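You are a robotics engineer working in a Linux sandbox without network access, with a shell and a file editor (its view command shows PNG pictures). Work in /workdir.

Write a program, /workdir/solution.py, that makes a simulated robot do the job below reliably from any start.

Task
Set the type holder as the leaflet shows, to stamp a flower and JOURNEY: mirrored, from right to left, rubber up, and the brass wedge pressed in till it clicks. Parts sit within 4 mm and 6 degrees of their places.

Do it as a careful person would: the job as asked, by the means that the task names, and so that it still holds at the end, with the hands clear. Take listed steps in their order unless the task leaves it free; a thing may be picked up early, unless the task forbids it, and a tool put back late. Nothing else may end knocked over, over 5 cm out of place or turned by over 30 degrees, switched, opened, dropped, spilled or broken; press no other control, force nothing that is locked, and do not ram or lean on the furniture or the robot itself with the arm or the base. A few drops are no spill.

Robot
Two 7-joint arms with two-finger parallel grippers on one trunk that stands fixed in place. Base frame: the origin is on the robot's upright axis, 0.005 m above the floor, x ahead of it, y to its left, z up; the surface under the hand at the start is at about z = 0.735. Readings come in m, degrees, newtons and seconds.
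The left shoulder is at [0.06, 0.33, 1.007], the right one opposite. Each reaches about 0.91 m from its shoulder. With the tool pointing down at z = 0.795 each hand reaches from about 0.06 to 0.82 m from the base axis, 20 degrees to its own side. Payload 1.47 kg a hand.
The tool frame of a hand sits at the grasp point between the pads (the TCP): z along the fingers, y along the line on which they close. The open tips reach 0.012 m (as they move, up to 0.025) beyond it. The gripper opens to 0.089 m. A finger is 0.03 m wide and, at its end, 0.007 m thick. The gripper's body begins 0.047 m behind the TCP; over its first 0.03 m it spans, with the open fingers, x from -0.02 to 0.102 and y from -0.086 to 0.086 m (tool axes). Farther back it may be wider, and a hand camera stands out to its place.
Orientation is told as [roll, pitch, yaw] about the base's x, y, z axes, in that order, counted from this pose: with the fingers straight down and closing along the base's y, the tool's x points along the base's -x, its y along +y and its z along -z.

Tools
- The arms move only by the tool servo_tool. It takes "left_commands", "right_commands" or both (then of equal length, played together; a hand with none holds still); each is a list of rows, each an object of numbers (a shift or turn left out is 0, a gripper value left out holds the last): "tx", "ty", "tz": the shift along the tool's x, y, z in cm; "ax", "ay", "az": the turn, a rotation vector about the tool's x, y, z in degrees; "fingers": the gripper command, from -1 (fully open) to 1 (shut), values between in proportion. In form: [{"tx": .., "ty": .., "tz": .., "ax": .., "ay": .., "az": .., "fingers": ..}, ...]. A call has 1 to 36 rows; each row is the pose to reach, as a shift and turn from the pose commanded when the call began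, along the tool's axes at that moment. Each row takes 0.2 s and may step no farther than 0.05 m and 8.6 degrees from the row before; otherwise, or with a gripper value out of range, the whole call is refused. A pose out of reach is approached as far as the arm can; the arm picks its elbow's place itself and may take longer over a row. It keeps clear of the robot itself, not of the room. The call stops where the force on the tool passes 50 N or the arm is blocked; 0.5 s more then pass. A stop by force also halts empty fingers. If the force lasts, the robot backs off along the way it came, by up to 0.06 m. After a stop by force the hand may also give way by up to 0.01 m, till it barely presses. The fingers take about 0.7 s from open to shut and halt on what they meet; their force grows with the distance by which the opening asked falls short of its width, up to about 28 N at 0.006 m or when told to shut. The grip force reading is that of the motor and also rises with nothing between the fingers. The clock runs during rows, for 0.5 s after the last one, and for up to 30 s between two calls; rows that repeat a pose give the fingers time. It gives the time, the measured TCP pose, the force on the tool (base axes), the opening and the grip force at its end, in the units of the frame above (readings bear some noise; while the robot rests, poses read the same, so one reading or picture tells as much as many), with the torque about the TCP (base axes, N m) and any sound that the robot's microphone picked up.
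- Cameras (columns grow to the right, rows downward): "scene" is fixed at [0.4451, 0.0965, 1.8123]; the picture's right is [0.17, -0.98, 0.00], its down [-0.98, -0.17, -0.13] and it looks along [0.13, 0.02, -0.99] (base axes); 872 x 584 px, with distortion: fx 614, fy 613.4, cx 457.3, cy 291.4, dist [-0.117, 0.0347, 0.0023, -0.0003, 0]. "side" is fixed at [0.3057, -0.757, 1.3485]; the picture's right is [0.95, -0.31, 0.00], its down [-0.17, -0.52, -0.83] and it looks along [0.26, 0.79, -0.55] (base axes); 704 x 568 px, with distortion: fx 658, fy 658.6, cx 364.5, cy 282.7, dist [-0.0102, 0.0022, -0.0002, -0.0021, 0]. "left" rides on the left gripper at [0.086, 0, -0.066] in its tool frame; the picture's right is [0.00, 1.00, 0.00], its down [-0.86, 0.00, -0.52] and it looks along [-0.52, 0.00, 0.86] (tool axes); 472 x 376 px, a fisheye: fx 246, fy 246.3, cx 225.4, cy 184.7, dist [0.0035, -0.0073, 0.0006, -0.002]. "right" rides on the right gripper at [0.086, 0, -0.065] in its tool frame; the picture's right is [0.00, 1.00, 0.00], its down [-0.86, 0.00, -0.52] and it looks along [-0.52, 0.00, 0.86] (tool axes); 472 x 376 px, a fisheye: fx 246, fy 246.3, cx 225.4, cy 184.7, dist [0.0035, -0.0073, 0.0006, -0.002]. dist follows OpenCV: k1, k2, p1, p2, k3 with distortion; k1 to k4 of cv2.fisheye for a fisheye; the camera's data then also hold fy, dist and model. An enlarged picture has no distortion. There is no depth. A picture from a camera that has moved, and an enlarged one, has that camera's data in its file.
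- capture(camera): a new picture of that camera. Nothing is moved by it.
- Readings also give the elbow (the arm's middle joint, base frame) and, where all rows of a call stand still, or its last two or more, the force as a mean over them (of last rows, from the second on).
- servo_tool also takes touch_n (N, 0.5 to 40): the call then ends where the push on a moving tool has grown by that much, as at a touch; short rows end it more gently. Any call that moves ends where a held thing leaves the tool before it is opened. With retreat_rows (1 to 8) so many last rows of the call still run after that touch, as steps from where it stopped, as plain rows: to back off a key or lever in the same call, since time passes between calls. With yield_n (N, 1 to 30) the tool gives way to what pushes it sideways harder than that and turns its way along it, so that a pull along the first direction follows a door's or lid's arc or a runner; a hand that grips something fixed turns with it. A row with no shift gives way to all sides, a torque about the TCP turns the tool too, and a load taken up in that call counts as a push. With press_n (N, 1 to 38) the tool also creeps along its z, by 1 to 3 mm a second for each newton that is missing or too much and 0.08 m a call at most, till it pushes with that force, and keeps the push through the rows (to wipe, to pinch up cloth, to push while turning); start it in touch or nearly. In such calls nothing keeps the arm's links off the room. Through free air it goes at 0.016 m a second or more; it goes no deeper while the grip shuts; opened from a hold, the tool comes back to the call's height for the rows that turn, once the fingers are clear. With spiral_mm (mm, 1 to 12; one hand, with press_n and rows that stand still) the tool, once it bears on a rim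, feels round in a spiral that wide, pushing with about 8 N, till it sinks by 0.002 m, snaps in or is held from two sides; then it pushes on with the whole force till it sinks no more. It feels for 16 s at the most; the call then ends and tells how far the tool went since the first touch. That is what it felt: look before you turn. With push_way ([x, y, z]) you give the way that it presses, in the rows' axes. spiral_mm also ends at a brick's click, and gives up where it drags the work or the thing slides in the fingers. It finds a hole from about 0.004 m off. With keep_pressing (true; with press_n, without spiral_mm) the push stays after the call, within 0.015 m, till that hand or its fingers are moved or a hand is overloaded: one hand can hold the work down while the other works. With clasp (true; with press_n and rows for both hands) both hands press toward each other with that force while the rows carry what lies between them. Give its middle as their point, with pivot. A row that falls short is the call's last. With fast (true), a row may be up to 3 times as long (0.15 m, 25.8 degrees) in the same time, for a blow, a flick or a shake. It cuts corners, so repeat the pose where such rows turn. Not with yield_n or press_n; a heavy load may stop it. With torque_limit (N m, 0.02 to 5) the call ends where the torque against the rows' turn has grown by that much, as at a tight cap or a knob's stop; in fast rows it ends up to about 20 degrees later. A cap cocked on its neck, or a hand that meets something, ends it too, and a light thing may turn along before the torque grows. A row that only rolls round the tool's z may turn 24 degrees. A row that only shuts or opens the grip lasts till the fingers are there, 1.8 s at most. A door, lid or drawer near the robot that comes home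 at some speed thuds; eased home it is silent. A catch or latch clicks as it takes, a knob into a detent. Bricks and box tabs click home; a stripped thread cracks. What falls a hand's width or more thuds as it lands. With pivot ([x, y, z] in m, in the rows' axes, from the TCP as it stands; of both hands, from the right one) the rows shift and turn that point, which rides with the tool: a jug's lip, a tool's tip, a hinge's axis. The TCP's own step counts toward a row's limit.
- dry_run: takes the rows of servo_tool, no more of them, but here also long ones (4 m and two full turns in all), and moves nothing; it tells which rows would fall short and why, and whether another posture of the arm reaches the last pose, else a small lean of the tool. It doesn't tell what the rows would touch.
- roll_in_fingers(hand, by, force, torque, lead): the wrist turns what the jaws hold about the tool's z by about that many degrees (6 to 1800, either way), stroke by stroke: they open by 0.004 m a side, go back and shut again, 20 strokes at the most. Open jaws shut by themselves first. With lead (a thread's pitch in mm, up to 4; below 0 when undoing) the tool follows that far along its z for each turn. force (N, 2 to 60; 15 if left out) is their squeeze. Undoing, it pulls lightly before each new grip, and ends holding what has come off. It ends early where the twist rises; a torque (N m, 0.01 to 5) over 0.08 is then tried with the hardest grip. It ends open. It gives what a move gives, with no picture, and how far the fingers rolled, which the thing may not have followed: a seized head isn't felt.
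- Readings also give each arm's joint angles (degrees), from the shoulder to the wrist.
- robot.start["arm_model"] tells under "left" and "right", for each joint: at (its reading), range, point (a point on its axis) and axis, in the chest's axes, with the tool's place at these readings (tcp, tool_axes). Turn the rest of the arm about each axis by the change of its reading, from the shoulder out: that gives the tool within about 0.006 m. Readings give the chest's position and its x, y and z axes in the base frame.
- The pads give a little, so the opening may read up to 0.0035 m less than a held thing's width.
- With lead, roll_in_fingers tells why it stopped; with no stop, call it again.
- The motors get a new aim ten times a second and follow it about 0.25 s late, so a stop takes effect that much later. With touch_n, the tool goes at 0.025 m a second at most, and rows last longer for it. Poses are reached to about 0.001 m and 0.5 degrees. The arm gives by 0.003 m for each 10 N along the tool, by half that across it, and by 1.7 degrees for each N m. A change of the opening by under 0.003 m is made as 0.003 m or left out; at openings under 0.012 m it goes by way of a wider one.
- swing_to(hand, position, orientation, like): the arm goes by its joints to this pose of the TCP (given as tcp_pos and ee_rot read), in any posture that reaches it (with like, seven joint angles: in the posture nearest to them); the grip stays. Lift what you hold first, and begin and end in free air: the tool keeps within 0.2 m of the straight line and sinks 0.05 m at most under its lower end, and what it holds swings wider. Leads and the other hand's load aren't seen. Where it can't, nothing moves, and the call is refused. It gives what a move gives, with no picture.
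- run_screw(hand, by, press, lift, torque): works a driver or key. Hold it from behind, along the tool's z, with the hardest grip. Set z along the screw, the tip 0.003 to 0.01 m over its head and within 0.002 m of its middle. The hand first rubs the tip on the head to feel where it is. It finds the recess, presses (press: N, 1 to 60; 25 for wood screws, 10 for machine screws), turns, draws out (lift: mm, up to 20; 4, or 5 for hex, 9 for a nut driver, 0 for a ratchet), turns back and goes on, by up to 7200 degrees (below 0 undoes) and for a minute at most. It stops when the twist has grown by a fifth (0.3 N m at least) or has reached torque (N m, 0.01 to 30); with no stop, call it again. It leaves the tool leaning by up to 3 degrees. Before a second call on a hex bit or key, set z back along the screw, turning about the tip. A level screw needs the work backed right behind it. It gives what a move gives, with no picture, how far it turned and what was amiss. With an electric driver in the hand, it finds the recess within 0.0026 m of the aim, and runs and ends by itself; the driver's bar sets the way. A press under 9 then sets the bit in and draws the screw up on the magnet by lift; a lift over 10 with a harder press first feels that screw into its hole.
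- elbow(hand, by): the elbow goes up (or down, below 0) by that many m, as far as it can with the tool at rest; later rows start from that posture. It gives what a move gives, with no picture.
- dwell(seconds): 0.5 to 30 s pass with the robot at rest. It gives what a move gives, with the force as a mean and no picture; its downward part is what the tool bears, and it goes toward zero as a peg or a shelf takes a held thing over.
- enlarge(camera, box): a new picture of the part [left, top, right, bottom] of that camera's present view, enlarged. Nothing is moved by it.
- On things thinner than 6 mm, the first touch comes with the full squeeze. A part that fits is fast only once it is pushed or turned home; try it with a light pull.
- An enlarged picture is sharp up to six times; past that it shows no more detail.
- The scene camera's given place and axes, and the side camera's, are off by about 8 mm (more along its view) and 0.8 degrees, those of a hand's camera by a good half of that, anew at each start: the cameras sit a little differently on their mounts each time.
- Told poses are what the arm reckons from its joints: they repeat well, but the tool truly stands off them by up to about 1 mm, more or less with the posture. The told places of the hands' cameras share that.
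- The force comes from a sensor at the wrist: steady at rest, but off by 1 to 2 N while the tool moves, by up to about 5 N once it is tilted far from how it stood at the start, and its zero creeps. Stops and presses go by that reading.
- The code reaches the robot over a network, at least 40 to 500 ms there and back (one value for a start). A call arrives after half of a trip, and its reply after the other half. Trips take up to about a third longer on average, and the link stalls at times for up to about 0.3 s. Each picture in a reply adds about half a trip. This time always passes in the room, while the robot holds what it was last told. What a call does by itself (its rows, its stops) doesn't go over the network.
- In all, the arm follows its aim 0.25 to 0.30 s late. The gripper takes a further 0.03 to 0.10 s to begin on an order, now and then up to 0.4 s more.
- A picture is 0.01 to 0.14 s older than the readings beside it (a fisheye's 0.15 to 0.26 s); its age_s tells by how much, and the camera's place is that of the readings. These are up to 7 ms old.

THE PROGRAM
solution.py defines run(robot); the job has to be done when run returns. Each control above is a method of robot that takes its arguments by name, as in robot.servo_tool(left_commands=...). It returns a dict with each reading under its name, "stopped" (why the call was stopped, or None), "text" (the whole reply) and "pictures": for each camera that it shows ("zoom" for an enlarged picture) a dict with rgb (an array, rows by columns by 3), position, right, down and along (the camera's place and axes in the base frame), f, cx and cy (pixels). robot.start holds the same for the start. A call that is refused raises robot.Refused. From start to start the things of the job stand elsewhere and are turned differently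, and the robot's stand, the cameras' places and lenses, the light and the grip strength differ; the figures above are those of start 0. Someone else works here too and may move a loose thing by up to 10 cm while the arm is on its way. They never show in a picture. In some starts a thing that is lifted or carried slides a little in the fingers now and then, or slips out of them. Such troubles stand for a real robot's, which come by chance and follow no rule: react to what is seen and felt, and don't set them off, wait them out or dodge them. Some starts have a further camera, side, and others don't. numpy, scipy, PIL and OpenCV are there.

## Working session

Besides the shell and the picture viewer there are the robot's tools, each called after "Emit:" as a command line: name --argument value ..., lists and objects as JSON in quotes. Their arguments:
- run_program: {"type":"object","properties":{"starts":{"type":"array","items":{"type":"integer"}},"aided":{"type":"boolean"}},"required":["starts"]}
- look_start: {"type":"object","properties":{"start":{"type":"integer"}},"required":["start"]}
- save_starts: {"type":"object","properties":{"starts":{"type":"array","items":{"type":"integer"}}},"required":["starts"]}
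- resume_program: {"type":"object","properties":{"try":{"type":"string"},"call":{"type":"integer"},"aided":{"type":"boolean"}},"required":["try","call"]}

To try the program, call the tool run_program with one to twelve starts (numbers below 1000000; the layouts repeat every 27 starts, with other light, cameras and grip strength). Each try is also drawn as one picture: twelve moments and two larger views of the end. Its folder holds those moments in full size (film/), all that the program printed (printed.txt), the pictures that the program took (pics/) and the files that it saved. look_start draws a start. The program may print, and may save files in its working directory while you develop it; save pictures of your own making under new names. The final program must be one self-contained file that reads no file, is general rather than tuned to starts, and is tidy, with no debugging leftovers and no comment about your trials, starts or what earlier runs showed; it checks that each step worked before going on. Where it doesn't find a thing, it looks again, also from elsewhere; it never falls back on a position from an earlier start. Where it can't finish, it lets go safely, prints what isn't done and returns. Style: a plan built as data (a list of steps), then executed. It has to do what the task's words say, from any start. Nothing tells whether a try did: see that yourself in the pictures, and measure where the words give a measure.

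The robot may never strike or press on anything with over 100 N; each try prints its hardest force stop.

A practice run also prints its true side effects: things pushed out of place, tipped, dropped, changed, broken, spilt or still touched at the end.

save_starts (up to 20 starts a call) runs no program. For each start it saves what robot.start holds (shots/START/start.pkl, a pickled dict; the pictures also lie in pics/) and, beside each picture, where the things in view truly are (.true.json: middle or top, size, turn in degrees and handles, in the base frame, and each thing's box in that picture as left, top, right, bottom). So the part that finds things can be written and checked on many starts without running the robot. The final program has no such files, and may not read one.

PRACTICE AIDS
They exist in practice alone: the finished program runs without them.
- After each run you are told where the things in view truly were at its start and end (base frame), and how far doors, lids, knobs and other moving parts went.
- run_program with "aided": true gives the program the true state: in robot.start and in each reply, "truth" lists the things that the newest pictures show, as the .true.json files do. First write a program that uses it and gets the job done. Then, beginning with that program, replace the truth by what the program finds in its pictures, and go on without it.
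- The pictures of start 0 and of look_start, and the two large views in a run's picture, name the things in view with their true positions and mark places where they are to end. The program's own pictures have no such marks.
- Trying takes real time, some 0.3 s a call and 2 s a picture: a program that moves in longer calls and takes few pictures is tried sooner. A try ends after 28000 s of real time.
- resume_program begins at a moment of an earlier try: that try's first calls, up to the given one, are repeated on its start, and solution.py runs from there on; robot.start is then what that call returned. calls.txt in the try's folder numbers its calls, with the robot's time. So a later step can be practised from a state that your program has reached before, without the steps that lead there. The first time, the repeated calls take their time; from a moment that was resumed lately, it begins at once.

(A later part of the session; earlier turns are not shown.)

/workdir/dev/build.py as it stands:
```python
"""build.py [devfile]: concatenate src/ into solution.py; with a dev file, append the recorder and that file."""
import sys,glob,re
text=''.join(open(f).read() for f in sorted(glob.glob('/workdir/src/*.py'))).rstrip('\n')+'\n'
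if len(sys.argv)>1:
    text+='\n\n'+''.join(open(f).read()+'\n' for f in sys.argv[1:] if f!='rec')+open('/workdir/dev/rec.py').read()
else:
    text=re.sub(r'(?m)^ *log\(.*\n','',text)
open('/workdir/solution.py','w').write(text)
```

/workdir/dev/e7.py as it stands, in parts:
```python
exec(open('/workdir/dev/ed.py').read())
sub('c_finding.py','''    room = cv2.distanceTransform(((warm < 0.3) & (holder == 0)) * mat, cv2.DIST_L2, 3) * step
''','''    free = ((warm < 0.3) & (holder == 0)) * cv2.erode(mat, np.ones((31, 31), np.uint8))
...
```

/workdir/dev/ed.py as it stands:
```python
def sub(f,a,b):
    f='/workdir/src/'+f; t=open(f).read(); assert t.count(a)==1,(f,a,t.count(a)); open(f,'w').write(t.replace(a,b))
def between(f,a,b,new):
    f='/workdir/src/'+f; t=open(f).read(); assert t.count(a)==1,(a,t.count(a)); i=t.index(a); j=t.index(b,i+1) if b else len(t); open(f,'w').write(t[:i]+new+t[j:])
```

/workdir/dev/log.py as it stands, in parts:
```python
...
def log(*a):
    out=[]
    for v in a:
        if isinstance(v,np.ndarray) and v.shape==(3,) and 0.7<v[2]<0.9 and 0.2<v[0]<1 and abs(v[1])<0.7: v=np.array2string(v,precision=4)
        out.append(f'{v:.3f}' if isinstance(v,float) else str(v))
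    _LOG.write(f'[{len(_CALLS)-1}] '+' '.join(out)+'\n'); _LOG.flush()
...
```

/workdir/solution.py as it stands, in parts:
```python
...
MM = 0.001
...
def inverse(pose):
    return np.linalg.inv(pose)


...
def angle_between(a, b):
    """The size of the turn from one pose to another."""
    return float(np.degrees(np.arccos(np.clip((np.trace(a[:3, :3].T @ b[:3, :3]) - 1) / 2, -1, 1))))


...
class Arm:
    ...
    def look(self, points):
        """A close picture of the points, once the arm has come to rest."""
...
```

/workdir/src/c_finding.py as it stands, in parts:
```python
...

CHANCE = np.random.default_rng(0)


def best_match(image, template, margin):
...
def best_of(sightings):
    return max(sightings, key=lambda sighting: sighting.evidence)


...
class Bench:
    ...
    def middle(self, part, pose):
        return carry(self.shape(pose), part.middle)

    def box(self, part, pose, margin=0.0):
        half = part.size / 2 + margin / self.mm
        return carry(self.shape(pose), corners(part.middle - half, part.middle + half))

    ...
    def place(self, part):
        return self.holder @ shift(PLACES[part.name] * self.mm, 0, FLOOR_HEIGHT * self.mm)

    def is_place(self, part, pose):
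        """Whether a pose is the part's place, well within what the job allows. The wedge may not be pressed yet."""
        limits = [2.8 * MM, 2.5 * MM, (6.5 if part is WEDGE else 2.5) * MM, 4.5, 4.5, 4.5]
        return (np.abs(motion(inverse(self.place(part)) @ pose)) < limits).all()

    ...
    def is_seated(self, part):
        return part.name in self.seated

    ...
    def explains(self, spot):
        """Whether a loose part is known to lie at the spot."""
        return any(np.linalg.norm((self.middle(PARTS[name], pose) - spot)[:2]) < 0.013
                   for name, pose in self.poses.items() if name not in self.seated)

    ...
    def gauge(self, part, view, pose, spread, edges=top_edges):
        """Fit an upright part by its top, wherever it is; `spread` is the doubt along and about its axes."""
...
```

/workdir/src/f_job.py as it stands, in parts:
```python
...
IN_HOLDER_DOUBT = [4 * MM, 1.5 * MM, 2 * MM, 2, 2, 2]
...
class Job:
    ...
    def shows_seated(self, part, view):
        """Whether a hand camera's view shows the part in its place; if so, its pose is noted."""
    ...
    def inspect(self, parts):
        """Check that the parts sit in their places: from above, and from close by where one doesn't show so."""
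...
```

```bash
cd /workdir && cat src/f_job.py
```

```text
# ------------------------------------------------------------------------------------------------
# The job
# ------------------------------------------------------------------------------------------------

# Views of the holder for calibration: wrist roll, pitch, distance, and the point looked at along it.
CALIBRATION_VIEWS = [(0, 0, 0.22, 0.0), (-120, 0, 0.08, 0.04), (-65, 25, 0.08, -0.04), (-40, 0, 0.08, -0.04),
                     (0, 30, 0.20, 0.0), (65, 25, 0.08, 0.04), (120, 0, 0.08, -0.04), (100, 0, 0.20, 0.0)]
IN_HAND_DOUBT = [4 * MM, 1.5 * MM, 4 * MM, 0.3, 5, 1.0]
IN_HOLDER_DOUBT = [4 * MM, 1.5 * MM, 2 * MM, 2, 2, 2]
# Ways into the channel, tried in turn: the gap kept from the neighbour on the way down, and a shift across.
ENTRIES = [(3.5 * MM, 0.0), (5 * MM, MM), (5 * MM, -MM)]
TOUCH, HARDEST_PRESS = 3.0, 40.0


class Job:
    def __init__(self, robot):
        self.link = Link(robot)
        self.arms = [Arm(self.link, "right"), Arm(self.link, "left")]
        self.bench = Bench(TABLE_HEIGHT)
        self.scene_fix = np.eye(4)
        self.before = None       # the scene camera's latest view in which no part was astray
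        self.unsure = set()      # parts that need a close look before they are taken
        self.taken = set()       # parts that have been picked up and not seen flat on the mat since
        self.held = None         # the move under way
        self.way_back = None     # where its part can be put down if it goes wrong
        self.clicked = self.inspected = False

    # Looking ------------------------------------------------------------------------------------

    def overview(self):
        self.park()
        picture = self.link.call("capture", camera="scene")["pictures"]["scene"]
        work_area = level_grid([0.55, 0, self.bench.table], 0.2, 0.35, 0.004)
        return View(picture, self.scene_fix, mat_tone(picture, work_area))

    def holder_close_up(self, view):
        return self.link.zoom("scene", view, carry(self.bench.holder, corners([-0.15, -0.07, 0], [0.15, 0.07, 0])))

    def look_from(self, arm, point, heading, pitch, distance, points):
        """A picture with the tool aimed at a point, leaning back towards the shoulder if need be, or None."""
        pivot = shift(*point) @ turn("z", bearing(point - arm.shoulder))
        hand, leaflet = gripper_boxes(WIDE_OPEN, WIDE_OPEN), np.vstack([self.bench.leaflet, np.zeros(3)])
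        for lean in range(0, 41, 4):
            aimed = tool_pose(point, heading, pitch) @ shift(z=-distance - lean * MM)
            tool = pivot @ turn("y", -lean) @ inverse(pivot) @ aimed
            if arm.reaches(tool) and clearance(tool, hand, leaflet, self.bench.table + 0.03) > 0.015:
                self.travel(arm, tool, opening=WIDE_OPEN)
                return arm.look(points)
        return None

    def calibrate(self, arm):
        """Find the hand camera's true place from views of the holder. The first arm also measures the holder."""
        bench, first = self.bench, not any(other.calibrated for other in self.arms)
        outward, box = bearing(bench.holder[:3, 3] - arm.shoulder), np.vstack(bench.holder_boxes())
        box += (box - box.mean(axis=0)) * 0.2
        arm.camera.fix[:], arm.bias = np.eye(4), np.zeros(3)
        views = [self.look_from(arm, carry(bench.holder, [along, 0, 0.012]), outward + roll, pitch, distance, box)
                 for roll, pitch, distance, along in CALIBRATION_VIEWS]
        views = [view for view in views if view]
        if len(views) < 4:
            raise Trouble(f"the {arm.hand} camera cannot be brought round the holder")
        grid = level_grid(bench.holder[:3, 3], 0.12, 0.15, 0.004)
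        arm.camera.tone = np.median([mat_tone(view.picture, grid) for view in views], axis=0)
        measured = replace(bench)
        share = measured.calibrate([View(view.picture, view.fix, arm.camera.tone) for view in views],
                                   *((0.02, 0.03) if first else (1 * MM, 0.002)))
        log("calib", arm.hand, len(views), share, measured.holder[:3, 3], bearing(measured.holder[:3, 0]), measured.scale, arm.camera.fix[:3, 3] / MM)
        if share < 0.55:
            raise Trouble(f"the holder's edges were not clear to the {arm.hand} camera")
        if first:
            self.bench = measured
        arm.bias, arm.calibrated = (self.bench.holder - measured.holder)[:3, 3], True
        arm.aim = shift(*arm.bias) @ arm.aim

    def measure_holder(self):
        """Find the holder from afar, measure it with each hand's camera, and correct the scene camera by it."""
        self.scene_fix[:] = np.eye(4)
        if not any(arm.calibrated for arm in self.arms):
            view, bench = self.overview(), self.bench
            ahead = np.array([0.6, -0.05, bench.table])
            rough, _ = match_holder(view, ahead, 0.25, range(0, 180, 3), (0.97, 1.04), 3 * MM)
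            bench.holder, bench.leaflet = brass_end_first(view, rough), leaflet_points(view, bench.table)
        for arm in sorted(self.arms, key=lambda arm: np.linalg.norm(arm.shoulder - self.bench.holder[:3, 3])):
            if not arm.calibrated:
                self.calibrate(arm)
        view, bench = self.overview(), self.bench
        close = self.holder_close_up(view)
        share = replace(bench).calibrate([close], 1e-5, 1e-5)
        log("scene", share, self.scene_fix[:3, 3] / MM)
        if share < 0.5:
            raise Trouble("the holder's edges were not clear to the scene camera")
        bench.holder, bench.leaflet = brass_end_first(close, bench.holder), leaflet_points(view, bench.table)
        self.before = view

    def survey(self, view):
        """Bring the places of the loose parts up to date. Returns the spots of things that are not told yet."""
        bench = self.bench
        spots, bench.free_spots = table_map(view, self.before, bench)
        for part in [part for part in bench.loose() if part.name in bench.poses]:
            gaps = [np.linalg.norm((spot - bench.middle(part, bench.poses[part.name]))[:2]) for spot in spots]
            if gaps and min(gaps) < 0.009:
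                del spots[int(np.argmin(gaps))]
            else:
                del bench.poses[part.name]
        seen = []
        for spot in spots if bench.missing() else []:
            if not any(within(box[:, :2], spot) for box in bench.holder_boxes()):
                around = spot + corners([-0.035, -0.035, 0], [0.035, 0.035, 0])
                close = next((close for _, close in seen if close.shows(around).all()), None)
                seen.append((spot, close or self.link.zoom("scene", view, around)))
        bench.identify([part for part in bench.missing() if part.glyph], seen, by_glyph=True)
        self.unsure.update(part.name for part in bench.missing())
        bench.identify(bench.missing(), seen, by_glyph=False)
        return [spot for spot in spots if not bench.explains(spot)]

    def examine(self, part, spot, eye):
        """Look at a spot from all sides and note what lies there. Tells whether it is the part, flat on the mat."""
        bench, pose = self.bench, self.bench.poses.pop(part.name, None)
        low, high = (np.append(cast(spot[None], eye, bench.table + z), bench.table + z) for z in (0.007, 0.055))
        middles = [low, high] if pose is None else [spot]
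        near_place = part.glyph and np.linalg.norm((spot - bench.place(part)[:3, 3])[:2]) < 0.025
        middles += [bench.middle(part, bench.place(part))] if near_place else []
        region = np.vstack([middle + corners([-0.024] * 3, [0.024] * 3) for middle in middles])
        arm = min(self.arms, key=lambda arm: np.linalg.norm(arm.shoulder - spot))
        headings = sorted(side_headings(bench.holder if pose is None else pose),
                          key=lambda heading: wrap(heading - bearing(spot - arm.shoulder)))
        views = [self.look_from(arm, region.mean(axis=0) + 0.02 * turn("z", heading)[:3, 0], heading, 0, 0.075, region)
                 for heading in headings]
        views = [view for view in views if view]
        if not views or near_place and any(self.shows_seated(part, view) for view in views):
            return False
        if pose is not None and self.shows_flat(part, views, pose):
            return True
        box = bench.find_box(part, views, low, high)
        log("box", part.name, box.share, box.evidence, carry(inverse(bench.holder), bench.middle(part, box.pose)) / MM, bench.middle(part, box.pose), box.pose[2, :3])
        if box.share > 0.45 and bench.touches_mat(part, box.pose):
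            pose = box.pose
            if self.shows_flat(part, views, pose):
                return True
        others = [other for other in bench.loose() if other is not part and other.name in self.unsure]
        if pose is not None and any(self.shows_flat(other, views, pose, box.share) for other in others):
            return False
        if box.share > 0.68:
            bench.poses[part.name] = box.pose
            off_place = np.linalg.norm(bench.middle(part, box.pose) - bench.middle(part, bench.place(part)))
            if part is WEDGE and off_place < 0.0035:
                bench.seated.add(part.name)   # it only gets this low with the pin in its hole
        return False

    def shows_flat(self, part, views, box, to_beat=0.0):
        """Whether the views show the part flat on the mat, lying about as the box does; if so, its pose is noted."""
        sighting = self.bench.tell_face(part, views, box)
        log("examine", part.name, len(views), sighting.share, self.bench.middle(part, sighting.pose), sighting.pose[:3, 2])
        if shown := sighting.share > max(0.75, to_beat):
            self.bench.poses[part.name] = sighting.pose
            self.unsure.discard(part.name)
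        return shown

    def find(self, part):
        """Make sure of where the part is, and of the line unless the part may hide it. Tells whether it lies flat."""
        view, bench = self.overview(), self.bench
        spots = self.survey(view)
        flat = part.name in bench.poses and part.name not in self.unsure
        if part.name in bench.poses:
            spots.insert(0, bench.middle(part, bench.poses[part.name]))
        for spot in spots + [bench.middle(part, bench.place(part))]:
            flat = flat or self.examine(part, spot, view.eye)
            if part.name in bench.poses:
                break
        else:
            raise Trouble(f"the {part.name} was not found")
        if bench.touches_mat(part, bench.poses[part.name]):
            self.inspect([other for other in BLOCKS if bench.is_seated(other)])
        if flat:
            self.taken.discard(part.name)
        if self.taken <= bench.seated:
            self.before = view
        return flat

    def relocate(self, arm, part):
        """Measure a part on the mat from where the hand is."""
        bench, pose = self.bench, self.bench.poses.pop(part.name)
        view = arm.look(bench.box(part, pose, 0.012))
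        poses = [bench.turned(part, pose, turn("z", angle)) for angle in (0, -6, 6, -12, 12)]
        sighting = bench.refine(part, [view], bench.match(part, view, poses, 0.012)[1])
        if sighting.share < 0.8:
            sighting = best_of([sighting, bench.refine(part, [view], pose, edges=faint_edges)])
        log("relocate", part.name, round(sighting.share, 2), (sighting.pose - pose)[:3, 3] / MM, angle_between(sighting.pose, pose))
        if sighting.share < 0.6:
            raise Trouble(f"the {part.name} is not where it was seen")
        bench.poses[part.name] = sighting.pose

    def shows_seated(self, part, view):
        """Whether a hand camera's view shows the part in its place; if so, its pose is noted."""
        bench = self.bench
        sighting = bench.gauge(part, view, bench.place(part), IN_HOLDER_DOUBT)
        log("seated", part.name, (inverse(bench.place(part)) @ sighting.pose)[:3, 3] / MM, angle_between(bench.place(part), sighting.pose), "share", round(sighting.share * 100))
        if sighting.share > 0.6 and bench.is_place(part, sighting.pose):
            bench.poses[part.name] = sighting.pose
            bench.seated.add(part.name)
        return bench.is_seated(part)

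    def inspect(self, parts):
        """Check that the parts sit in their places: from above, and from close by where one doesn't show so."""
        self.park()
        bench, close = self.bench, self.holder_close_up(self.before)
        for part in parts:
            sighting = bench.gauge(part, close, bench.place(part), [2 * MM, MM, 0.1 * MM, 0.1, 0.1, 3])
            log("inspect", part.name, sighting.share, motion(inverse(bench.place(part)) @ sighting.pose)[[0, 1, 5]] * [1e3, 1e3, 1])
            if sighting.share < 0.5 or not bench.is_place(part, sighting.pose):
                bench.seated.discard(part.name)
                self.unsure.add(part.name)
                self.examine(part, bench.middle(part, bench.place(part)), close.eye)
                self.park()
                if not bench.is_seated(part):
                    raise Trouble(f"the {part.name} does not show in its place")

    def inspect_stamp(self):
        self.inspect(PARTS.values())
        self.inspected = True

    # Moving -------------------------------------------------------------------------------------

    def park(self):
        for arm in self.arms:
            arm.park()

    def travel(self, arm, target, **options):
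        """Go through the free air over the parts, turning only where the leaflet is far enough."""
        for other in self.arms:
            if other is not arm:
                other.park()
        front = np.min(self.bench.leaflet[:, 0], initial=np.inf) - 0.05
        ends = [shift(x=front - end[0, 3]) @ end for end in (arm.aim, target) if end[0, 3] > front]
        arm.go(*ends, target, stride=0.025 if self.held else 0.04, **options)

    def holds(self):
        return self.held is not None and self.held.arm.opening > 0.006

    def pick(self, move):
        arm, part, bench = move.arm, move.part, self.bench
        self.travel(arm, shift(z=CARRY_HEIGHT) @ bench.poses[part.name] @ move.grasp, opening=move.opening)
        if move.kind is not rescuing:
            self.relocate(arm, part)
        pose = bench.poses.pop(part.name)
        tool = pose @ move.grasp
        if clearance(tool, gripper_boxes(move.width, move.opening), bench.obstacles(part), bench.table) < 0.3 * MM:
            raise Trouble(f"there is less room round the {part.name} than it seemed")
        back = unit(UP - tool[2, 1] * tool[:3, 1])   # upwards, but square to the line on which the fingers close
        arm.go(shift(*0.032 * back) @ tool)
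        arm.go(shift(*0.02 * back) @ tool)
        deeper = 1.2 * MM if move.kind is rescuing else 0
        bite = bench.box(part, pose)[:, 2].max() - carry(tool, [0, 0, tip_length(move.width)])[2]
        touched = arm.move(shift(*-deeper * back) @ tool, stride=0.003, touch_n=TOUCH)["stopped"]
        if touched and arm.pose[2, 3] - tool[2, 3] > max(2 * MM, bite / 4):
            log("met", (inverse(tool) @ arm.pose)[:3, 3] / MM)
            raise Trouble(f"a finger met something beside the {part.name}")
        arm.grip(0.0)
        log("grip", part.name, arm.hand, arm.opening / MM, move.width / MM, (inverse(tool) @ arm.pose)[:3, 3] / MM, arm.reading("force"), arm.reading("joint angles"))
        self.held, self.way_back = move, move.goal if move.kind is rescuing else pose
        self.taken.add(part.name)
        move.grasp = inverse(pose) @ arm.pose
        if not self.holds():
            raise Trouble(f"the fingers shut without the {part.name} between them")
        arm.go(shift(z=0.004) @ arm.aim, shift(z=CARRY_HEIGHT) @ arm.aim, stride=0.02)

    def release(self):
        move, self.held = self.held, None
        move.arm.grip(move.opening)
        move.arm.move(shift(z=0.02) @ move.arm.aim, shift(z=CARRY_HEIGHT) @ move.arm.aim, stride=0.02)

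    def put_down(self, goal):
        arm, tool = self.held.arm, goal @ self.held.grasp
        self.travel(arm, shift(z=CARRY_HEIGHT) @ tool)
        if not arm.move(shift(z=0.012) @ tool, stride=0.01, touch_n=2 * TOUCH)["stopped"]:
            arm.move(shift(z=-0.004) @ tool, stride=MM, touch_n=TOUCH)
        log("put", (arm.pose - tool)[:3, 3] / MM, arm.reading("joint angles"))
        self.release()

    def sight_holder(self, arm, view):
        """The holder's pose, corrected by the stretch of it that shows in front of the fingers."""
        bench, to_tool = self.bench, inverse(arm.pose) @ self.bench.shape(self.bench.holder)

        def edges_from(eye):
            return [edges.only(carry(to_tool, edges.points)[:, 0] > -0.01) for edges in holder_edges(eye)]

        def moved(x):
            return bench.holder @ nudge([x[0], x[1], 0, 0, 0, x[2]])

        x, borne_out = fit([view], edges_from, lambda x: bench.shape(moved(x)),
                           [0.5 * MM, MM, 0.5], (1.5, 1, 0.6), 0.15)
        log("holder", x * [1e3, 1e3, 1], borne_out.sum(), len(borne_out))
        return moved(x) if borne_out.sum() >= 15 else bench.holder

    def aim(self, move):
        """Measure the part in the fingers and the holder under it; gives the tool's pose that seats it."""
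        arm, part, bench = move.arm, move.part, self.bench
        self.travel(arm, shift(z=CARRY_HEIGHT - FLOOR_HEIGHT * bench.mm) @ move.goal @ move.grasp)
        held = arm.pose @ inverse(move.grasp)
        ahead = carry(arm.pose, corners([0, -0.03, 0], [0.055, 0.03, 0])) * [1, 1, 0] + UP * (bench.table + 0.023)
        view = arm.look(np.vstack([bench.box(part, held, 0.006), ahead]))
        sighting = bench.gauge(part, view, held, IN_HAND_DOUBT, held_edges)
        log("in hand", round(sighting.share, 2), motion(inverse(held) @ sighting.pose) * [1e3, 1e3, 1e3, 1, 1, 1])
        if sighting.share < 0.5 or not self.holds():
            raise Trouble(f"the {part.name} does not show as it should in the fingers")
        move.grasp = inverse(sighting.pose) @ arm.pose
        return self.sight_holder(arm, view) @ inverse(bench.holder) @ move.goal @ move.grasp

    def lower(self, move, tool, gap):
        """Feel the part down beside the line, up to it, and onto the floor or pin. Tells whether it got in."""
        arm, bench = move.arm, self.bench
        rim = (HOLDER_HEIGHT - FLOOR_HEIGHT) * bench.mm
        closing = rim + 0.002 if move.part is WEDGE else 0.003
        beside = shift(*-gap * bench.holder[:3, 0]) @ tool

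        def descend(pose, height, stride, force):
            arm.move(shift(z=height) @ pose, stride=stride, touch_n=force)
            log("  ", round(height / MM, 1), inverse(bench.holder)[:3, :3] @ (arm.pose @ inverse(move.grasp) - tool @ inverse(move.grasp))[:3, 3] / MM, "STOP" if self.link.readings["stopped"] else "", inverse(bench.holder)[:3, :3] @ arm.reading("force"))
            return arm.pose[2, 3] - tool[2, 3]

        arm.move(shift(z=0.034) @ beside)
        if descend(beside, rim + 0.002, 0.003, TOUCH) > rim + 0.0035:
            return False
        if move.part is not WEDGE and descend(beside, closing, MM, 2 * TOUCH) > rim - 0.004:
            return False
        descend(tool, closing, 0.7 * MM, TOUCH)
        below = shift(z=tool[2, 3] - arm.aim[2, 3]) @ arm.aim
        return descend(below, -0.003, MM, (4 if move.part is WEDGE else 1.5) * TOUCH) < rim / 2

    def seat(self, move):
        arm, part, bench = move.arm, move.part, self.bench
        self.link.sounds = ""
        for gap, aside in ENTRIES:
            if self.lower(move, shift(*aside * bench.holder[:3, 1]) @ self.aim(move), gap):
                break
            arm.move(shift(z=0.015) @ arm.aim)
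        else:
            raise Trouble(f"the {part.name} does not go into the channel")
        self.clicked = part is WEDGE and self.link.heard_click()
        self.release()
        if not self.shows_seated(part, arm.look(bench.box(part, bench.place(part), 0.012))):
            raise Trouble(f"the {part.name} does not sit in its place")

    def move_on(self, part, flat):
        """Seat the part, or else stand it up, bring it within reach or fetch it from where it fell."""
        bench, pose = self.bench, self.bench.poses[part.name]
        move = choose_move(bench, self.arms, part, [seating if is_upright(pose) else tipping, shifting] if flat else [])
        self.unsure.add(part.name)
        if not move:
            raise Trouble(f"no hand can get at the {part.name}")
        log("move", part.name, move.arm.hand, move.kind.__name__, round(move.cost, 1), move.opening, move.goal[:3, 3])
        try:
            self.pick(move)
            if move.kind is seating:
                self.seat(move)
            else:
                self.put_down(move.goal)
                self.unsure.discard(part.name)
        except Trouble:
            bench.failed_grasps.append((part.name, bench.middle(part, pose), (pose @ move.grasp)[:3, 1]))
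            raise

    def set_part(self, part):
        """Bring a part to its place, or back to the mat while the line before it has a gap."""
        bench, names = self.bench, list(PARTS)
        earlier, later = names[:names.index(part.name)], names[names.index(part.name) + 1:]
        bench.seated.discard(part.name)
        for _ in range(6 + len(later)):
            flat = self.find(part)
            if bench.is_seated(part) if bench.seated.issuperset(earlier) else flat:
                return
            bench.seated.discard(part.name)
            if in_the_way := [name for name in later if name in self.taken | bench.seated]:
                self.set_part(PARTS[in_the_way[-1]])
            else:
                self.move_on(part, flat)
            if bench.is_seated(part):
                return
        raise Trouble(f"the {part.name} could not be brought to the holder")

    def press_wedge(self):
        """Press on the wedge with the shut fingertips, harder step by step, giving way to any side force."""
        arm, tool = choose_press(self.bench, self.arms)
        self.travel(arm, shift(z=0.04) @ tool, opening=0.0)
        if not arm.move(shift(z=0.009) @ tool, stride=0.004, touch_n=2 * TOUCH)["stopped"]:
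            arm.move(shift(z=-0.004) @ tool, stride=MM, touch_n=TOUCH)
        touching, proud = arm.aim, arm.pose[2, 3] - tool[2, 3]
        log("touch", arm.hand, (arm.pose - tool)[:3, 3] / MM, arm.reading("force"), arm.opening)
        if not -1.5 * MM < proud < 6.5 * MM:
            self.bench.seated.discard(WEDGE.name)
            raise Trouble(f"the fingertips stopped {proud / MM:.0f} mm from where the wedge's top belongs")
        for _ in range(30):
            force = arm.reading("force")
            further = np.append(0.4 * force[:2], -2.0) * MM
            if self.link.heard_click() or force[2] > HARDEST_PRESS or not arm.push(further):
                break
        self.clicked = self.link.heard_click()
        log("pressed", _, (arm.pose - tool)[:3, 3] / MM, force)
        arm.move(touching, shift(z=CARRY_HEIGHT) @ touching, stride=0.01)
        if not self.clicked:
            raise Trouble(f"the wedge did not click under {force[2]:.0f} N")

    def recover(self):
        """Raise the hands over everything, put down what is held, and forget where the loose parts were."""
        for arm in self.arms:
            if arm.pose[2, 3] < self.bench.table + 0.11:
                arm.move(shift(z=self.bench.table + 0.12 - arm.pose[2, 3]) @ arm.aim, stride=0.02)
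        if self.holds():
            self.put_down(self.way_back)
        self.held = None
        for part in self.bench.loose():
            self.bench.poses.pop(part.name, None)

    def give_up(self):
        """Set down whatever is still held right where it is, and take the hands away."""
        if self.holds():
            self.held.arm.move(shift(z=-0.15) @ self.held.arm.aim, stride=0.003, touch_n=TOUCH)
            self.release()
        self.park()


@dataclass
class Step:
    text: str
    do: Callable
    is_done: Callable


def setting(part, text):
    return Step(text, lambda job: job.set_part(part), lambda job: job.bench.is_seated(part) or job.clicked)


PLAN = [Step("measure the holder", Job.measure_holder, lambda job: job.before is not None),
        *(setting(block, f"set the {block.name} block") for block in BLOCKS),
        setting(WEDGE, "set the wedge on its pin"),
        Step("press the wedge in till it clicks", Job.press_wedge, lambda job: job.clicked),
        Step("take the hands away and look over the stamp", Job.inspect_stamp, lambda job: job.inspected)]
TRIES, RECOVERIES = 10, 3   # for each step of the plan; after each failed try


def attempt(job, text, action):
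    """Do an action, print what went wrong if it fails, and tell whether it worked."""
    try:
        action(job)
    except Trouble as trouble:
        print(f"{text}: {trouble}")
    except (ValueError, cv2.error) as error:
        print(f"{text}: a picture could not be made out ({error})")
    else:
        return True
    return False


def run(robot):
    """Do the first step of the plan that isn't done, until none is left or one has used up its tries."""
    job, tries = Job(robot), Counter()
    while open_steps := [step for step in PLAN if not step.is_done(job)]:
        step = open_steps[0]
        tries[step.text] += 1
        recoveries = (attempt(job, "recover", Job.recover) for _ in range(RECOVERIES))
        if tries[step.text] > TRIES or not (attempt(job, step.text, step.do) or any(recoveries)):
            attempt(job, "give up", Job.give_up)
            print("Not done: " + "; ".join(step.text for step in open_steps))
            return
    print("Done.")
```

```bash
cd /workdir && cp -r src dev/src_025 && cat dev/ed.py dev/seed.py dev/drop.py dev/scen.py dev/rec.py dev/log.py | head -150; ls runs | tail -20
```

```text
def sub(f,a,b):
    f='/workdir/src/'+f; t=open(f).read(); assert t.count(a)==1,(f,a,t.count(a)); open(f,'w').write(t.replace(a,b))
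def between(f,a,b,new):
    f='/workdir/src/'+f; t=open(f).read(); assert t.count(a)==1,(a,t.count(a)); i=t.index(a); j=t.index(b,i+1) if b else len(t); open(f,'w').write(t[:i]+new+t[j:])
SEED=6
DROPS=1
# dev: let each part fall near its place the first time that it is brought there
_rng=np.random.default_rng(SEED); _dropped=Counter(); _seat=Job.seat
def _dropping(self,move):
    if _dropped[move.part.name]<DROPS:
        _dropped[move.part.name]+=1; b=self.bench; arm=move.arm
        rng=np.random.default_rng([SEED,int(b.table*1e5),len(_dropped)])
        k=rng.choice([0.15,0.5,1.0,1.0])
        off=b.holder[:3,:3]@np.array([rng.normal(0,15*k),rng.normal(0,17*k),0])*MM
        goal=b.turned(move.part,move.goal,turn('z',rng.normal(0,15*k)))
        self.travel(arm,shift(*off)@shift(z=CARRY_HEIGHT-FLOOR_HEIGHT*b.mm)@goal@move.grasp)
        arm.grip(0.045); self.held=None
        raise Trouble('dev drop')
    return _seat(self,move)
Job.seat=_dropping
_ov=Job.overview
def _overview(self):
    v=_ov(self); T=_CALLS[-1][2].get('truth'); T=T['things'] if isinstance(T,dict) else T
    for p in self.bench.missing() if self.before is not None and len(self.bench.missing())<4 else []:
        for t in T:
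            if t['name'].startswith((p.name+' ','letter '+p.name.lower(),'brass '+p.name)): log('truth',p.name,t['centre'],(carry(inverse(self.bench.holder),t['centre'])/MM).round(),t['yaw'],t['tilt'])
    return v
Job.overview=_overview
_p2=print
def print(*a): (log('##',*a) if 'dev drop' in str(a) else _p2(*a))
# dev: pull the flower out once the O is set; let later parts fall at the leaflet's foot
_done=set(); _seat2=Job.seat
def _staging(self,move):
    b,arm,name=self.bench,move.arm,move.part.name
    if name in PARTS and name not in _done:
        _done.add(name); rng=np.random.default_rng([SEED,int(b.table*1e5),len(_done)])
        foot=b.leaflet[b.leaflet[:,2]<b.table+0.013]; n=int(np.argmax(np.linalg.norm(np.diff(foot,axis=0),axis=1)>0.05))
        for p in rng.permutation(foot[2:n-2]):
            goal=move.goal@turn('z',rng.uniform(-45,45)); goal[:3,3]=p+[-rng.uniform(4,12)*MM,0,0.033]
            tool=goal@move.grasp
            if arm.reaches(shift(0.02)@tool) and clearance(tool,gripper_boxes(0.024,0.045),b.obstacles(move.part),b.table)>0.001:
                self.travel(arm,shift(z=0.02)@tool); arm.go(tool); arm.grip(0.045); self.held=None
                raise Trouble('dev drop')
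    _seat2(self,move)
    if name=='O' and SEED==4 and name not in _done:
        _done.add(name); b.seated.discard('flower'); self.move_on(PARTS['flower'],False)
Job.seat=_staging
import pickle as _pickle, time as _time, traceback as _tb
_CALLS=[]
class _Rec:
    def __init__(s,robot): s._r=robot; s.start=robot.start; s.Refused=robot.Refused; s.log=_CALLS; s.log.append(('start',{},robot.start))
    def __getattr__(s,name):
        def f(**k):
            try: r=getattr(s._r,name)(**k)
            except s._r.Refused as e:
                s.log.append((name,k,{'refused':str(e)})); raise
            s.log.append((name,k,r)); return r
        return f
_run=run
def run(robot):
    r=_Rec(robot); t=_time.time()
    try: _run(r)
    except Exception: print(_tb.format_exc())
    finally:
        cpu=round(_time.process_time())
        for _,_,reply in r.log:
            for p in reply.get('pictures',{}).values(): p['png']=cv2.imencode('.png',p.pop('rgb'))[1]
        _pickle.dump(r.log,open('calls.pkl','wb')); print('real',round(_time.time()-t),'cpu',cpu)
np.set_printoptions(precision=2,suppress=True,linewidth=200)
_LOG=open('log.txt','w')
def log(*a):
    out=[]
    for v in a:
        if isinstance(v,np.ndarray) and v.shape==(3,) and 0.7<v[2]<0.9 and 0.2<v[0]<1 and abs(v[1])<0.7: v=np.array2string(v,precision=4)
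        out.append(f'{v:.3f}' if isinstance(v,float) else str(v))
    _LOG.write(f'[{len(_CALLS)-1}] '+' '.join(out)+'\n'); _LOG.flush()
_print=print
def print(*a): _print(*a); log('##',*a)
021_start57
021_start59
021_start60
021_start61
021_start62
022_start57
023_start55
023_start57
023_start63
023_start64
024_start55
024_start63
024_start65
024_start66
025_start60
025_start63
025_start67
025_start68
025_start69
025_start70
```

```bash
cd /workdir && cat > /tmp/e.py <<'EOF'
import sys; sys.path.insert(0,'dev')
from ed import *
between('f_job.py','    def shows_seated(self, part, view):','    def inspect(self, parts):','''    def shows_seated(self, part, views):
        """Whether most of a hand camera's views show the part in its place; if so, its pose is noted."""
        bench = self.bench
        sightings = [bench.gauge(part, view, bench.place(part), IN_HOLDER_DOUBT) for view in views]
        log("seated", part.name, [((inverse(bench.place(part)) @ s.pose)[:3, 3] / MM, round(angle_between(bench.place(part), s.pose), 1), "share", round(s.share * 100)) for s in sightings])
        in_place = [sighting for sighting in sightings if sighting.share > 0.6 and bench.is_place(part, sighting.pose)]
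        if len(in_place) > len(views) / 2:
            bench.poses[part.name] = best_of(in_place).pose
            bench.seated.add(part.name)
        return bench.is_seated(part)

''')
sub('f_job.py','near_place and any(self.shows_seated(part, view) for view in views):','near_place and self.shows_seated(part, views):')
sub('f_job.py','self.shows_seated(part, arm.look(bench.box(part, bench.place(part), 0.012))):','self.shows_seated(part, [arm.look(bench.box(part, bench.place(part), 0.012))]):')
sub('f_job.py','''Returns the spots of things that are not told yet."""''','''Returns the spots of things that were not known."""''')
sub('f_job.py','''        return [spot for spot in spots if not bench.explains(spot)]

''','''        return spots

    def suspects(self, part, spots):
        """Where to look for a part: where it seems to be, at spots that nothing explains by then, and in its place."""
        bench = self.bench
        if part.name in bench.poses:
            yield (guess := bench.middle(part, bench.poses[part.name]))
            spots = [spot for spot in spots if np.linalg.norm((spot - guess)[:2]) > SAME_SPOT]
        while unexplained := [index for index, spot in enumerate(spots) if not bench.explains(spot)]:
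            yield spots.pop(unexplained[0])
        yield bench.middle(part, bench.place(part))

''')
sub('f_job.py','''        if part.name in bench.poses:
            spots.insert(0, bench.middle(part, bench.poses[part.name]))
        for spot in spots + [bench.middle(part, bench.place(part))]:
''','''        for spot in self.suspects(part, spots):
''')
sub('c_finding.py','''- spot)[:2]) < 0.013
''','''- spot)[:2]) < SAME_SPOT
''')
sub('c_finding.py','''CHANCE = np.random.default_rng(0)
''','''CHANCE = np.random.default_rng(0)
SAME_SPOT = 0.013   # no two parts have their middles this close
''')
EOF
python3 /tmp/e.py && cat dev/seed.py && python3 dev/build.py dev/log.py dev/seed.py dev/drop.py dev/scen.py && python3 -c "import ast;ast.parse(open('solution.py').read())"; head -c 1500 runs/025_start69/printed.txt
```

```text
SEED=6
DROPS=1
set the U block: the U is not where it was seen
set the E block: the E was not found
set the E block: the E was not found
set the E block: the E was not found
set the E block: a finger met something beside the E
set the E block: the E was not found
set the E block: the E was not found
set the E block: the E was not found
set the E block: a finger met something beside the E
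set the E block: a finger met something beside the E
Not done: set the E block; set the Y block; set the wedge on its pin; press the wedge in till it clicks; take the hands away and look over the stamp
real 1200 cpu 133
```

Emit:
run_program --starts '[69,70,60,63]' --aided true

```text
start 69: the program ran to its end; ended at 1513 s after 945 calls; force stops 0; side effects: none; picture: runs/026_start69/film.png
truly, at the start (base frame, m): flower type block middle [0.574, -0.009, 0.749], turned 140.0 degrees; letter j type block middle [0.77, -0.207, 0.749], turned -62.0 degrees; letter o type block middle [0.762, -0.149, 0.749], turned 149.0 degrees; letter u type block middle [0.688, -0.491, 0.749], turned -23.0 degrees; letter r type block middle [0.58, 0.134, 0.749], turned 120.0 degrees; letter n type block middle [0.687, -0.251, 0.749], turned -104.0 degrees; letter e type block middle [0.581, -0.174, 0.749], turned 4.0 degrees; letter y type block middle [0.69, 0.134, 0.749], turned 19.0 degrees; brass wedge middle [0.728, -0.055, 0.742], turned -139.0 degrees; type holder middle [0.645, -0.078, 0.746], turned -84.0 degrees
truly, at the end (base frame, m): flower type block middle [0.654, -0.153, 0.76], turned -84.0 degrees; letter j type block middle [0.653, -0.134, 0.76], turned -83.0 degrees; letter o type block middle [0.65, -0.114, 0.76], turned 97.0 degrees; letter u type block middle [0.648, -0.093, 0.76], turned -83.0 degrees; letter r type block middle [0.646, -0.073, 0.76], turned -83.0 degrees; letter n type block middle [0.643, -0.053, 0.76], turned -83.0 degrees; letter e type block middle [0.641, -0.035, 0.76], turned -83.0 degrees; letter y type block middle [0.639, -0.018, 0.76], turned -84.0 degrees; brass wedge middle [0.637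, 0.0, 0.758], turned -84.0 degrees
Done.
real 1052 cpu 93

start 70: the program ran to its end; ended at 2050 s after 1236 calls; force stops 0; side effects: none; picture: runs/026_start70/film.png
truly, at the start (base frame, m): flower type block middle [0.493, -0.079, 0.756], turned -32.0 degrees; letter j type block middle [0.767, -0.443, 0.756], turned 124.0 degrees; letter o type block middle [0.519, 0.235, 0.756], turned -42.0 degrees; letter u type block middle [0.501, -0.289, 0.756], turned -138.0 degrees; letter r type block middle [0.474, 0.01, 0.756], turned -31.0 degrees; letter n type block middle [0.707, -0.021, 0.756], turned -125.0 degrees; letter e type block middle [0.729, -0.27, 0.756], turned -93.0 degrees; letter y type block middle [0.379, 0.024, 0.756], turned 41.0 degrees; brass wedge middle [0.625, 0.045, 0.75], turned 3.0 degrees; type holder middle [0.621, -0.113, 0.754], turned -84.0 degrees
truly, at the end (base frame, m): flower type block middle [0.628, -0.184, 0.768], turned 96.0 degrees; letter j type block middle [0.626, -0.165, 0.768], turned -84.0 degrees; letter o type block middle [0.624, -0.148, 0.768], turned 96.0 degrees; letter u type block middle [0.622, -0.127, 0.768], turned -84.0 degrees; letter r type block middle [0.62, -0.109, 0.768], turned -84.0 degrees; letter n type block middle [0.618, -0.09, 0.768], turned -84.0 degrees; letter e type block middle [0.617, -0.071, 0.768], turned -84.0 degrees; letter y type block middle [0.615, -0.055, 0.768], turned -84.0 degrees; brass wedge middle [0.613, -0.038, 0.765], turned 96.0 degrees
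set the J block: the part slipped out of the left hand
set the E block: the fingers shut without the E between them
recover: the part slipped out of the right hand
set the E block: the fingers shut without the E between them
recover: the part slipped out of the left hand
set the E block: the fingers shut without the E between them
recover: the part slipped out of the left hand
set the E block: the fingers shut without the E between them
recover: the part slipped out of the right hand
set the wedge on its pin: the part slipped out of the left hand
Done.
real 1344 cpu 89

start 60: the program ran to its end; ended at 2287 s after 1296 calls; force stops 0; side effects: none; picture: runs/026_start60/film.png
truly, at the start (base frame, m): flower type block middle [0.482, -0.019, 0.748], turned 177.0 degrees; letter j type block middle [0.724, -0.114, 0.748], turned -95.0 degrees; letter o type block middle [0.43, 0.033, 0.748], turned 117.0 degrees; letter u type block middle [0.712, -0.267, 0.748], turned 55.0 degrees; letter r type block middle [0.719, 0.104, 0.748], turned 160.0 degrees; letter n type block middle [0.562, -0.248, 0.748], turned 30.0 degrees; letter e type block middle [0.692, -0.074, 0.748], turned 89.0 degrees; letter y type block middle [0.639, 0.047, 0.748], turned 161.0 degrees; brass wedge middle [0.634, 0.129, 0.742], turned 22.0 degrees; type holder middle [0.602, -0.111, 0.746], turned -95.0 degrees
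truly, at the end (base frame, m): flower type block middle [0.597, -0.181, 0.76], turned -4.0 degrees; letter j type block middle [0.599, -0.163, 0.76], turned -95.0 degrees; letter o type block middle [0.6, -0.145, 0.76], turned 85.0 degrees; letter u type block middle [0.602, -0.124, 0.76], turned -95.0 degrees; letter r type block middle [0.604, -0.106, 0.76], turned -95.0 degrees; letter n type block middle [0.605, -0.086, 0.76], turned -95.0 degrees; letter e type block middle [0.607, -0.068, 0.76], turned -95.0 degrees; letter y type block middle [0.608, -0.052, 0.76], turned -95.0 degrees; brass wedge middle [0.609, -0.036, 0.757], turned -95.0 degrees
Done.
real 1443 cpu 82

start 63: the program ran to its end; ended at 2713 s after 1575 calls; force stops 0; side effects: none; picture: runs/026_start63/film.png
truly, at the start (base frame, m): flower type block middle [0.48, -0.027, 0.761], turned 9.0 degrees; letter j type block middle [0.67, -0.243, 0.761], turned 6.0 degrees; letter o type block middle [0.516, -0.181, 0.761], turned 13.0 degrees; letter u type block middle [0.588, -0.25, 0.761], turned -166.0 degrees; letter r type block middle [0.673, 0.215, 0.761], turned 103.0 degrees; letter n type block middle [0.643, -0.305, 0.761], turned -101.0 degrees; letter e type block middle [0.666, -0.126, 0.761], turned 21.0 degrees; letter y type block middle [0.612, 0.174, 0.761], turned -141.0 degrees; brass wedge middle [0.664, -0.011, 0.754], turned 62.0 degrees; type holder middle [0.579, -0.103, 0.758], turned -90.0 degrees
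truly, at the end (base frame, m): flower type block middle [0.58, -0.178, 0.772], turned -90.0 degrees; letter j type block middle [0.58, -0.158, 0.772], turned -90.0 degrees; letter o type block middle [0.58, -0.138, 0.772], turned -90.0 degrees; letter u type block middle [0.58, -0.116, 0.772], turned -89.0 degrees; letter r type block middle [0.58, -0.097, 0.772], turned -90.0 degrees; letter n type block middle [0.58, -0.077, 0.772], turned 90.0 degrees; letter e type block middle [0.58, -0.058, 0.772], turned -90.0 degrees; letter y type block middle [0.58, -0.041, 0.772], turned -90.0 degrees; brass wedge middle [0.58, -0.024, 0.77], turned 90.0 degrees
Done.
real 1701 cpu 103
```

```bash
cd /workdir && grep -n "shut without" runs/026_start70/log.txt | head; a=$(grep -n "shut without" runs/026_start70/log.txt | head -1 | cut -d: -f1); sed -n "$((a-22)),$((a+75))p" runs/026_start70/log.txt | grep -v "inspect" | cut -c1-210
```

```text
300:[708] ## set the E block: the fingers shut without the E between them
312:[730] ## set the E block: the fingers shut without the E between them
324:[752] ## set the E block: the fingers shut without the E between them
336:[772] ## set the E block: the fingers shut without the E between them
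[670]    3.000 [-0.24  0.6   3.39]  [-0.14 -0.39  0.6 ]
[671]    -3.000 [-0.39  0.45 -0.58]  [ 0.6  -1.06  4.3 ]
[675] seated N [(array([-0.61,  0.83, -0.07]), 1.3, 'share', 100)]
[679] move E right seating 1.900 0.037 [ 0.6172 -0.0704  0.755 ]
[682] relocate E 1.000 [0.23 0.52 0.53] 1.890
[686] grip E right 23.100 23.460 [0.3  0.07 0.13] [ 0.  -0.2  0.5] [ -2.5  53.4  13.4  68.5 -12.8  59.4 -74.3]
[689] ## set the E block: dev drop
[693] truth E [0.617, -0.062, 0.767] [-51.   1.  23.] 7.000 90
[693] truth Y [0.379, 0.024, 0.756] [-160. -228.   12.] 41.000 0
[693] truth wedge [0.42, -0.04, 0.75] [ -93. -193.    6.] 5.000 90
[694] survey Y 1.890 [0.3784 0.0243 0.7572] 40 1
[694] survey wedge 1.720 [ 0.4204 -0.0394  0.7512] -175 0
[703] seated E [(array([ 8.23,  0.56, -0.04]), 1.6, 'share', 27), (array([ 8.95,  0.5 , -0.98]), 1.0, 'share', 25), (array([ 9.03,  0.97, -0.98]), 0.9, 'share', 33)]
[703] box E 0.912 242 [-50.6    1.24  24.12] [ 0.6177 -0.0625  0.7678] [-0.84  0.54 -0.01]
[703] move E right rescuing 11.000 0.043 [0.4876 0.0463 0.7567]
[708] grip E right 0.000 28.766 [  1.93   4.73 -10.4 ] [ 1.9 -0.1 14.2] [-14.8  57.8  58.8  85.4 -52.4  66.  -42.2]
[708] ## set the E block: the fingers shut without the E between them
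[709] lost [ 0.6183 -0.0621  0.8413]
[709] ## recover: the part slipped out of the right hand
[713] truth E [0.616, -0.062, 0.767] [-51.  -0.  23.] 6.000 90
[713] truth Y [0.379, 0.024, 0.756] [-160. -228.   12.] 41.000 0
[713] truth wedge [0.42, -0.04, 0.75] [ -93. -193.    6.] 5.000 90
[714] survey Y 1.890 [0.3784 0.0243 0.7572] 40 1
[714] survey wedge 1.720 [ 0.4204 -0.0394  0.7512] -175 0
[723] seated E [(array([ 7.9 , -0.53, -0.38]), 0.9, 'share', 29), (array([-0.59,  0.78, -1.01]), 0.4, 'share', 24), (array([ 8.67, -0.2 , -0.27]), 0.9, 'share', 29)]
[723] box E 0.916 247 [-50.64  -0.04  24.19] [ 0.6164 -0.0626  0.7678] [ 0.84 -0.54  0.  ]
[723] move E left rescuing 14.400 0.042 [0.4604 0.046  0.7565]
[730] grip E left 0.000 28.119 [  0.79  -5.37 -10.77] [ 1.4  0.8 12.5] [ 20.2  56.5  25.9  63.5 -24.2  64.1 -37.9]
[730] ## set the E block: the fingers shut without the E between them
[731] lost [ 0.6171 -0.0626  0.8412]
[731] ## recover: the part slipped out of the left hand
[735] truth E [0.616, -0.062, 0.767] [-51.  -0.  23.] 6.000 90
[735] truth Y [0.379, 0.024, 0.756] [-160. -228.   12.] 41.000 0
[735] truth wedge [0.42, -0.04, 0.75] [ -93. -193.    6.] 5.000 90
[736] survey Y 1.890 [0.3784 0.0243 0.7572] 40 1
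[736] survey wedge 1.720 [ 0.4204 -0.0394  0.7512] -175 0
[745] seated E [(array([ 8.92, -0.36, -0.31]), 0.5, 'share', 28), (array([-0.27,  0.75, -0.96]), 0.3, 'share', 25), (array([ 9.41, -0.05, -0.67]), 0.9, 'share', 29)]
[745] box E 0.920 251 [-50.67   0.08  23.9 ] [ 0.6165 -0.0625  0.7675] [ 0.84 -0.54 -0.01]
[745] move E left rescuing 21.000 0.042 [0.4604 0.046  0.7567]
[752] grip E left 0.000 28.118 [  1.32  -5.   -10.81] [ 2.6  0.7 12.5] [ 19.9  56.2  26.1  64.3 -24.4  63.4 -37.5]
[752] ## set the E block: the fingers shut without the E between them
[753] lost [ 0.6168 -0.0636  0.8456]
[753] ## recover: the part slipped out of the left hand
[757] truth E [0.616, -0.063, 0.767] [-50.  -0.  23.] 5.000 90
[757] truth Y [0.379, 0.024, 0.756] [-160. -228.   12.] 41.000 0
[757] truth wedge [0.42, -0.04, 0.75] [ -93. -193.    6.] 5.000 90
[758] survey Y 1.890 [0.3784 0.0243 0.7572] 40 1
[758] survey wedge 1.720 [ 0.4204 -0.0394  0.7512] -175 0
[767] seated E [(array([ 9.3 , -0.41, -0.13]), 0.9, 'share', 30), (array([ 9.56,  0.08, -0.16]), 1.6, 'share', 28), (array([ 9.74, -0.19, -0.73]), 0.7, 'share', 29)]
[767] box E 0.918 245 [-49.87  -0.11  24.01] [ 0.6164 -0.0633  0.7676] [ 0.84 -0.54 -0.  ]
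[767] move E right rescuing 24.500 0.042 [0.4876 0.046  0.7565]
[772] grip E right 0.000 28.117 [  1.51   4.85 -10.48] [ 4.   0.1 15.6] [-15.5  58.   59.5  86.  -53.3  66.  -41.2]
[772] ## set the E block: the fingers shut without the E between them
[773] lost [ 0.6168 -0.063   0.8444]
[773] ## recover: the part slipped out of the right hand
[777] truth E [0.615, -0.063, 0.767] [-50.  -1.  23.] 6.000 90
[777] truth Y [0.379, 0.024, 0.756] [-160. -228.   12.] 41.000 0
[777] truth wedge [0.42, -0.04, 0.75] [ -93. -193.    6.] 5.000 90
[778] survey Y 1.890 [0.3784 0.0243 0.7572] 40 1
[778] survey wedge 1.720 [ 0.4204 -0.0394  0.7512] -175 0
[787] seated E [(array([ 9.35, -0.86, -0.27]), 0.9, 'share', 29), (array([10.14, -0.17, -0.65]), 2.1, 'share', 30), (array([ 9.82, -0.08, -0.61]), 0.9, 'share', 29)]
[787] box E 0.901 227 [-49.68  -0.88  23.8 ] [ 0.6157 -0.0636  0.7674] [ 0.86 -0.52 -0.01]
[787] move E left rescuing 31.600 0.042 [0.4604 0.046  0.7565]
[794] grip E left 25.700 28.096 [ 0.41  0.73 -0.15] [-1.4  0.1  2.7] [ 19.3  55.7  26.3  66.7 -24.4  62.6 -37.3]
[798] put [-0.08 -0.59 -1.88] [ 17.6  23.3  17.7 121.7 -12.2  36.9  43.6]
[803] truth E [0.473, 0.046, 0.751] [-173. -132.    7.] -36.000 90
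[804] survey E 1.420 [0.467  0.0465 0.7572] 0 -1
[817] examine E 4 0.970 [0.4739 0.0463 0.752 ] [1. 0. 0.]
[820] move E right tipping 4.400 0.037 [0.396  0.1196 0.745 ]
[823] relocate E 0.990 [ 0.84 -0.    0.01] 0.648
[827] grip E right 23.100 23.460 [ 0.8  -0.05 -0.31] [ 0.5 -0.1  1.2] [ 14.1  50.2  31.4  81.5 -11.9  69.2  45.1]
[831] put [0.45 0.16 3.35] [  8.5  50.5  19.3 122.2 -73.2 -43.8   5. ]
[836] truth E [0.396, 0.12, 0.756] [-254. -201.   12.] 90.000 0
[837] survey E 1.880 [0.3955 0.1208 0.7572] 90 1
[838] move E right seating 2.000 0.037 [ 0.6172 -0.0704  0.755 ]
[841] relocate E 1.000 [ 0.91 -0.56  0.3 ] 0.346
[845] grip E right 23.100 23.460 [-0.47 -0.04  1.4 ] [ 0.4 -0.5  0.7] [ 22.3  35.7  33.8 106.7 -26.5  45.9 -19.9]
[850] in hand 1.000 [ 0.6   0.02  0.22  0.04 -0.41  0.15]
[850] holder [-0.   -0.32 -0.05] 28 41
[852]    13.200 [-3.7  -0.63 12.7 ]  [0.52 0.15 0.7 ]
```

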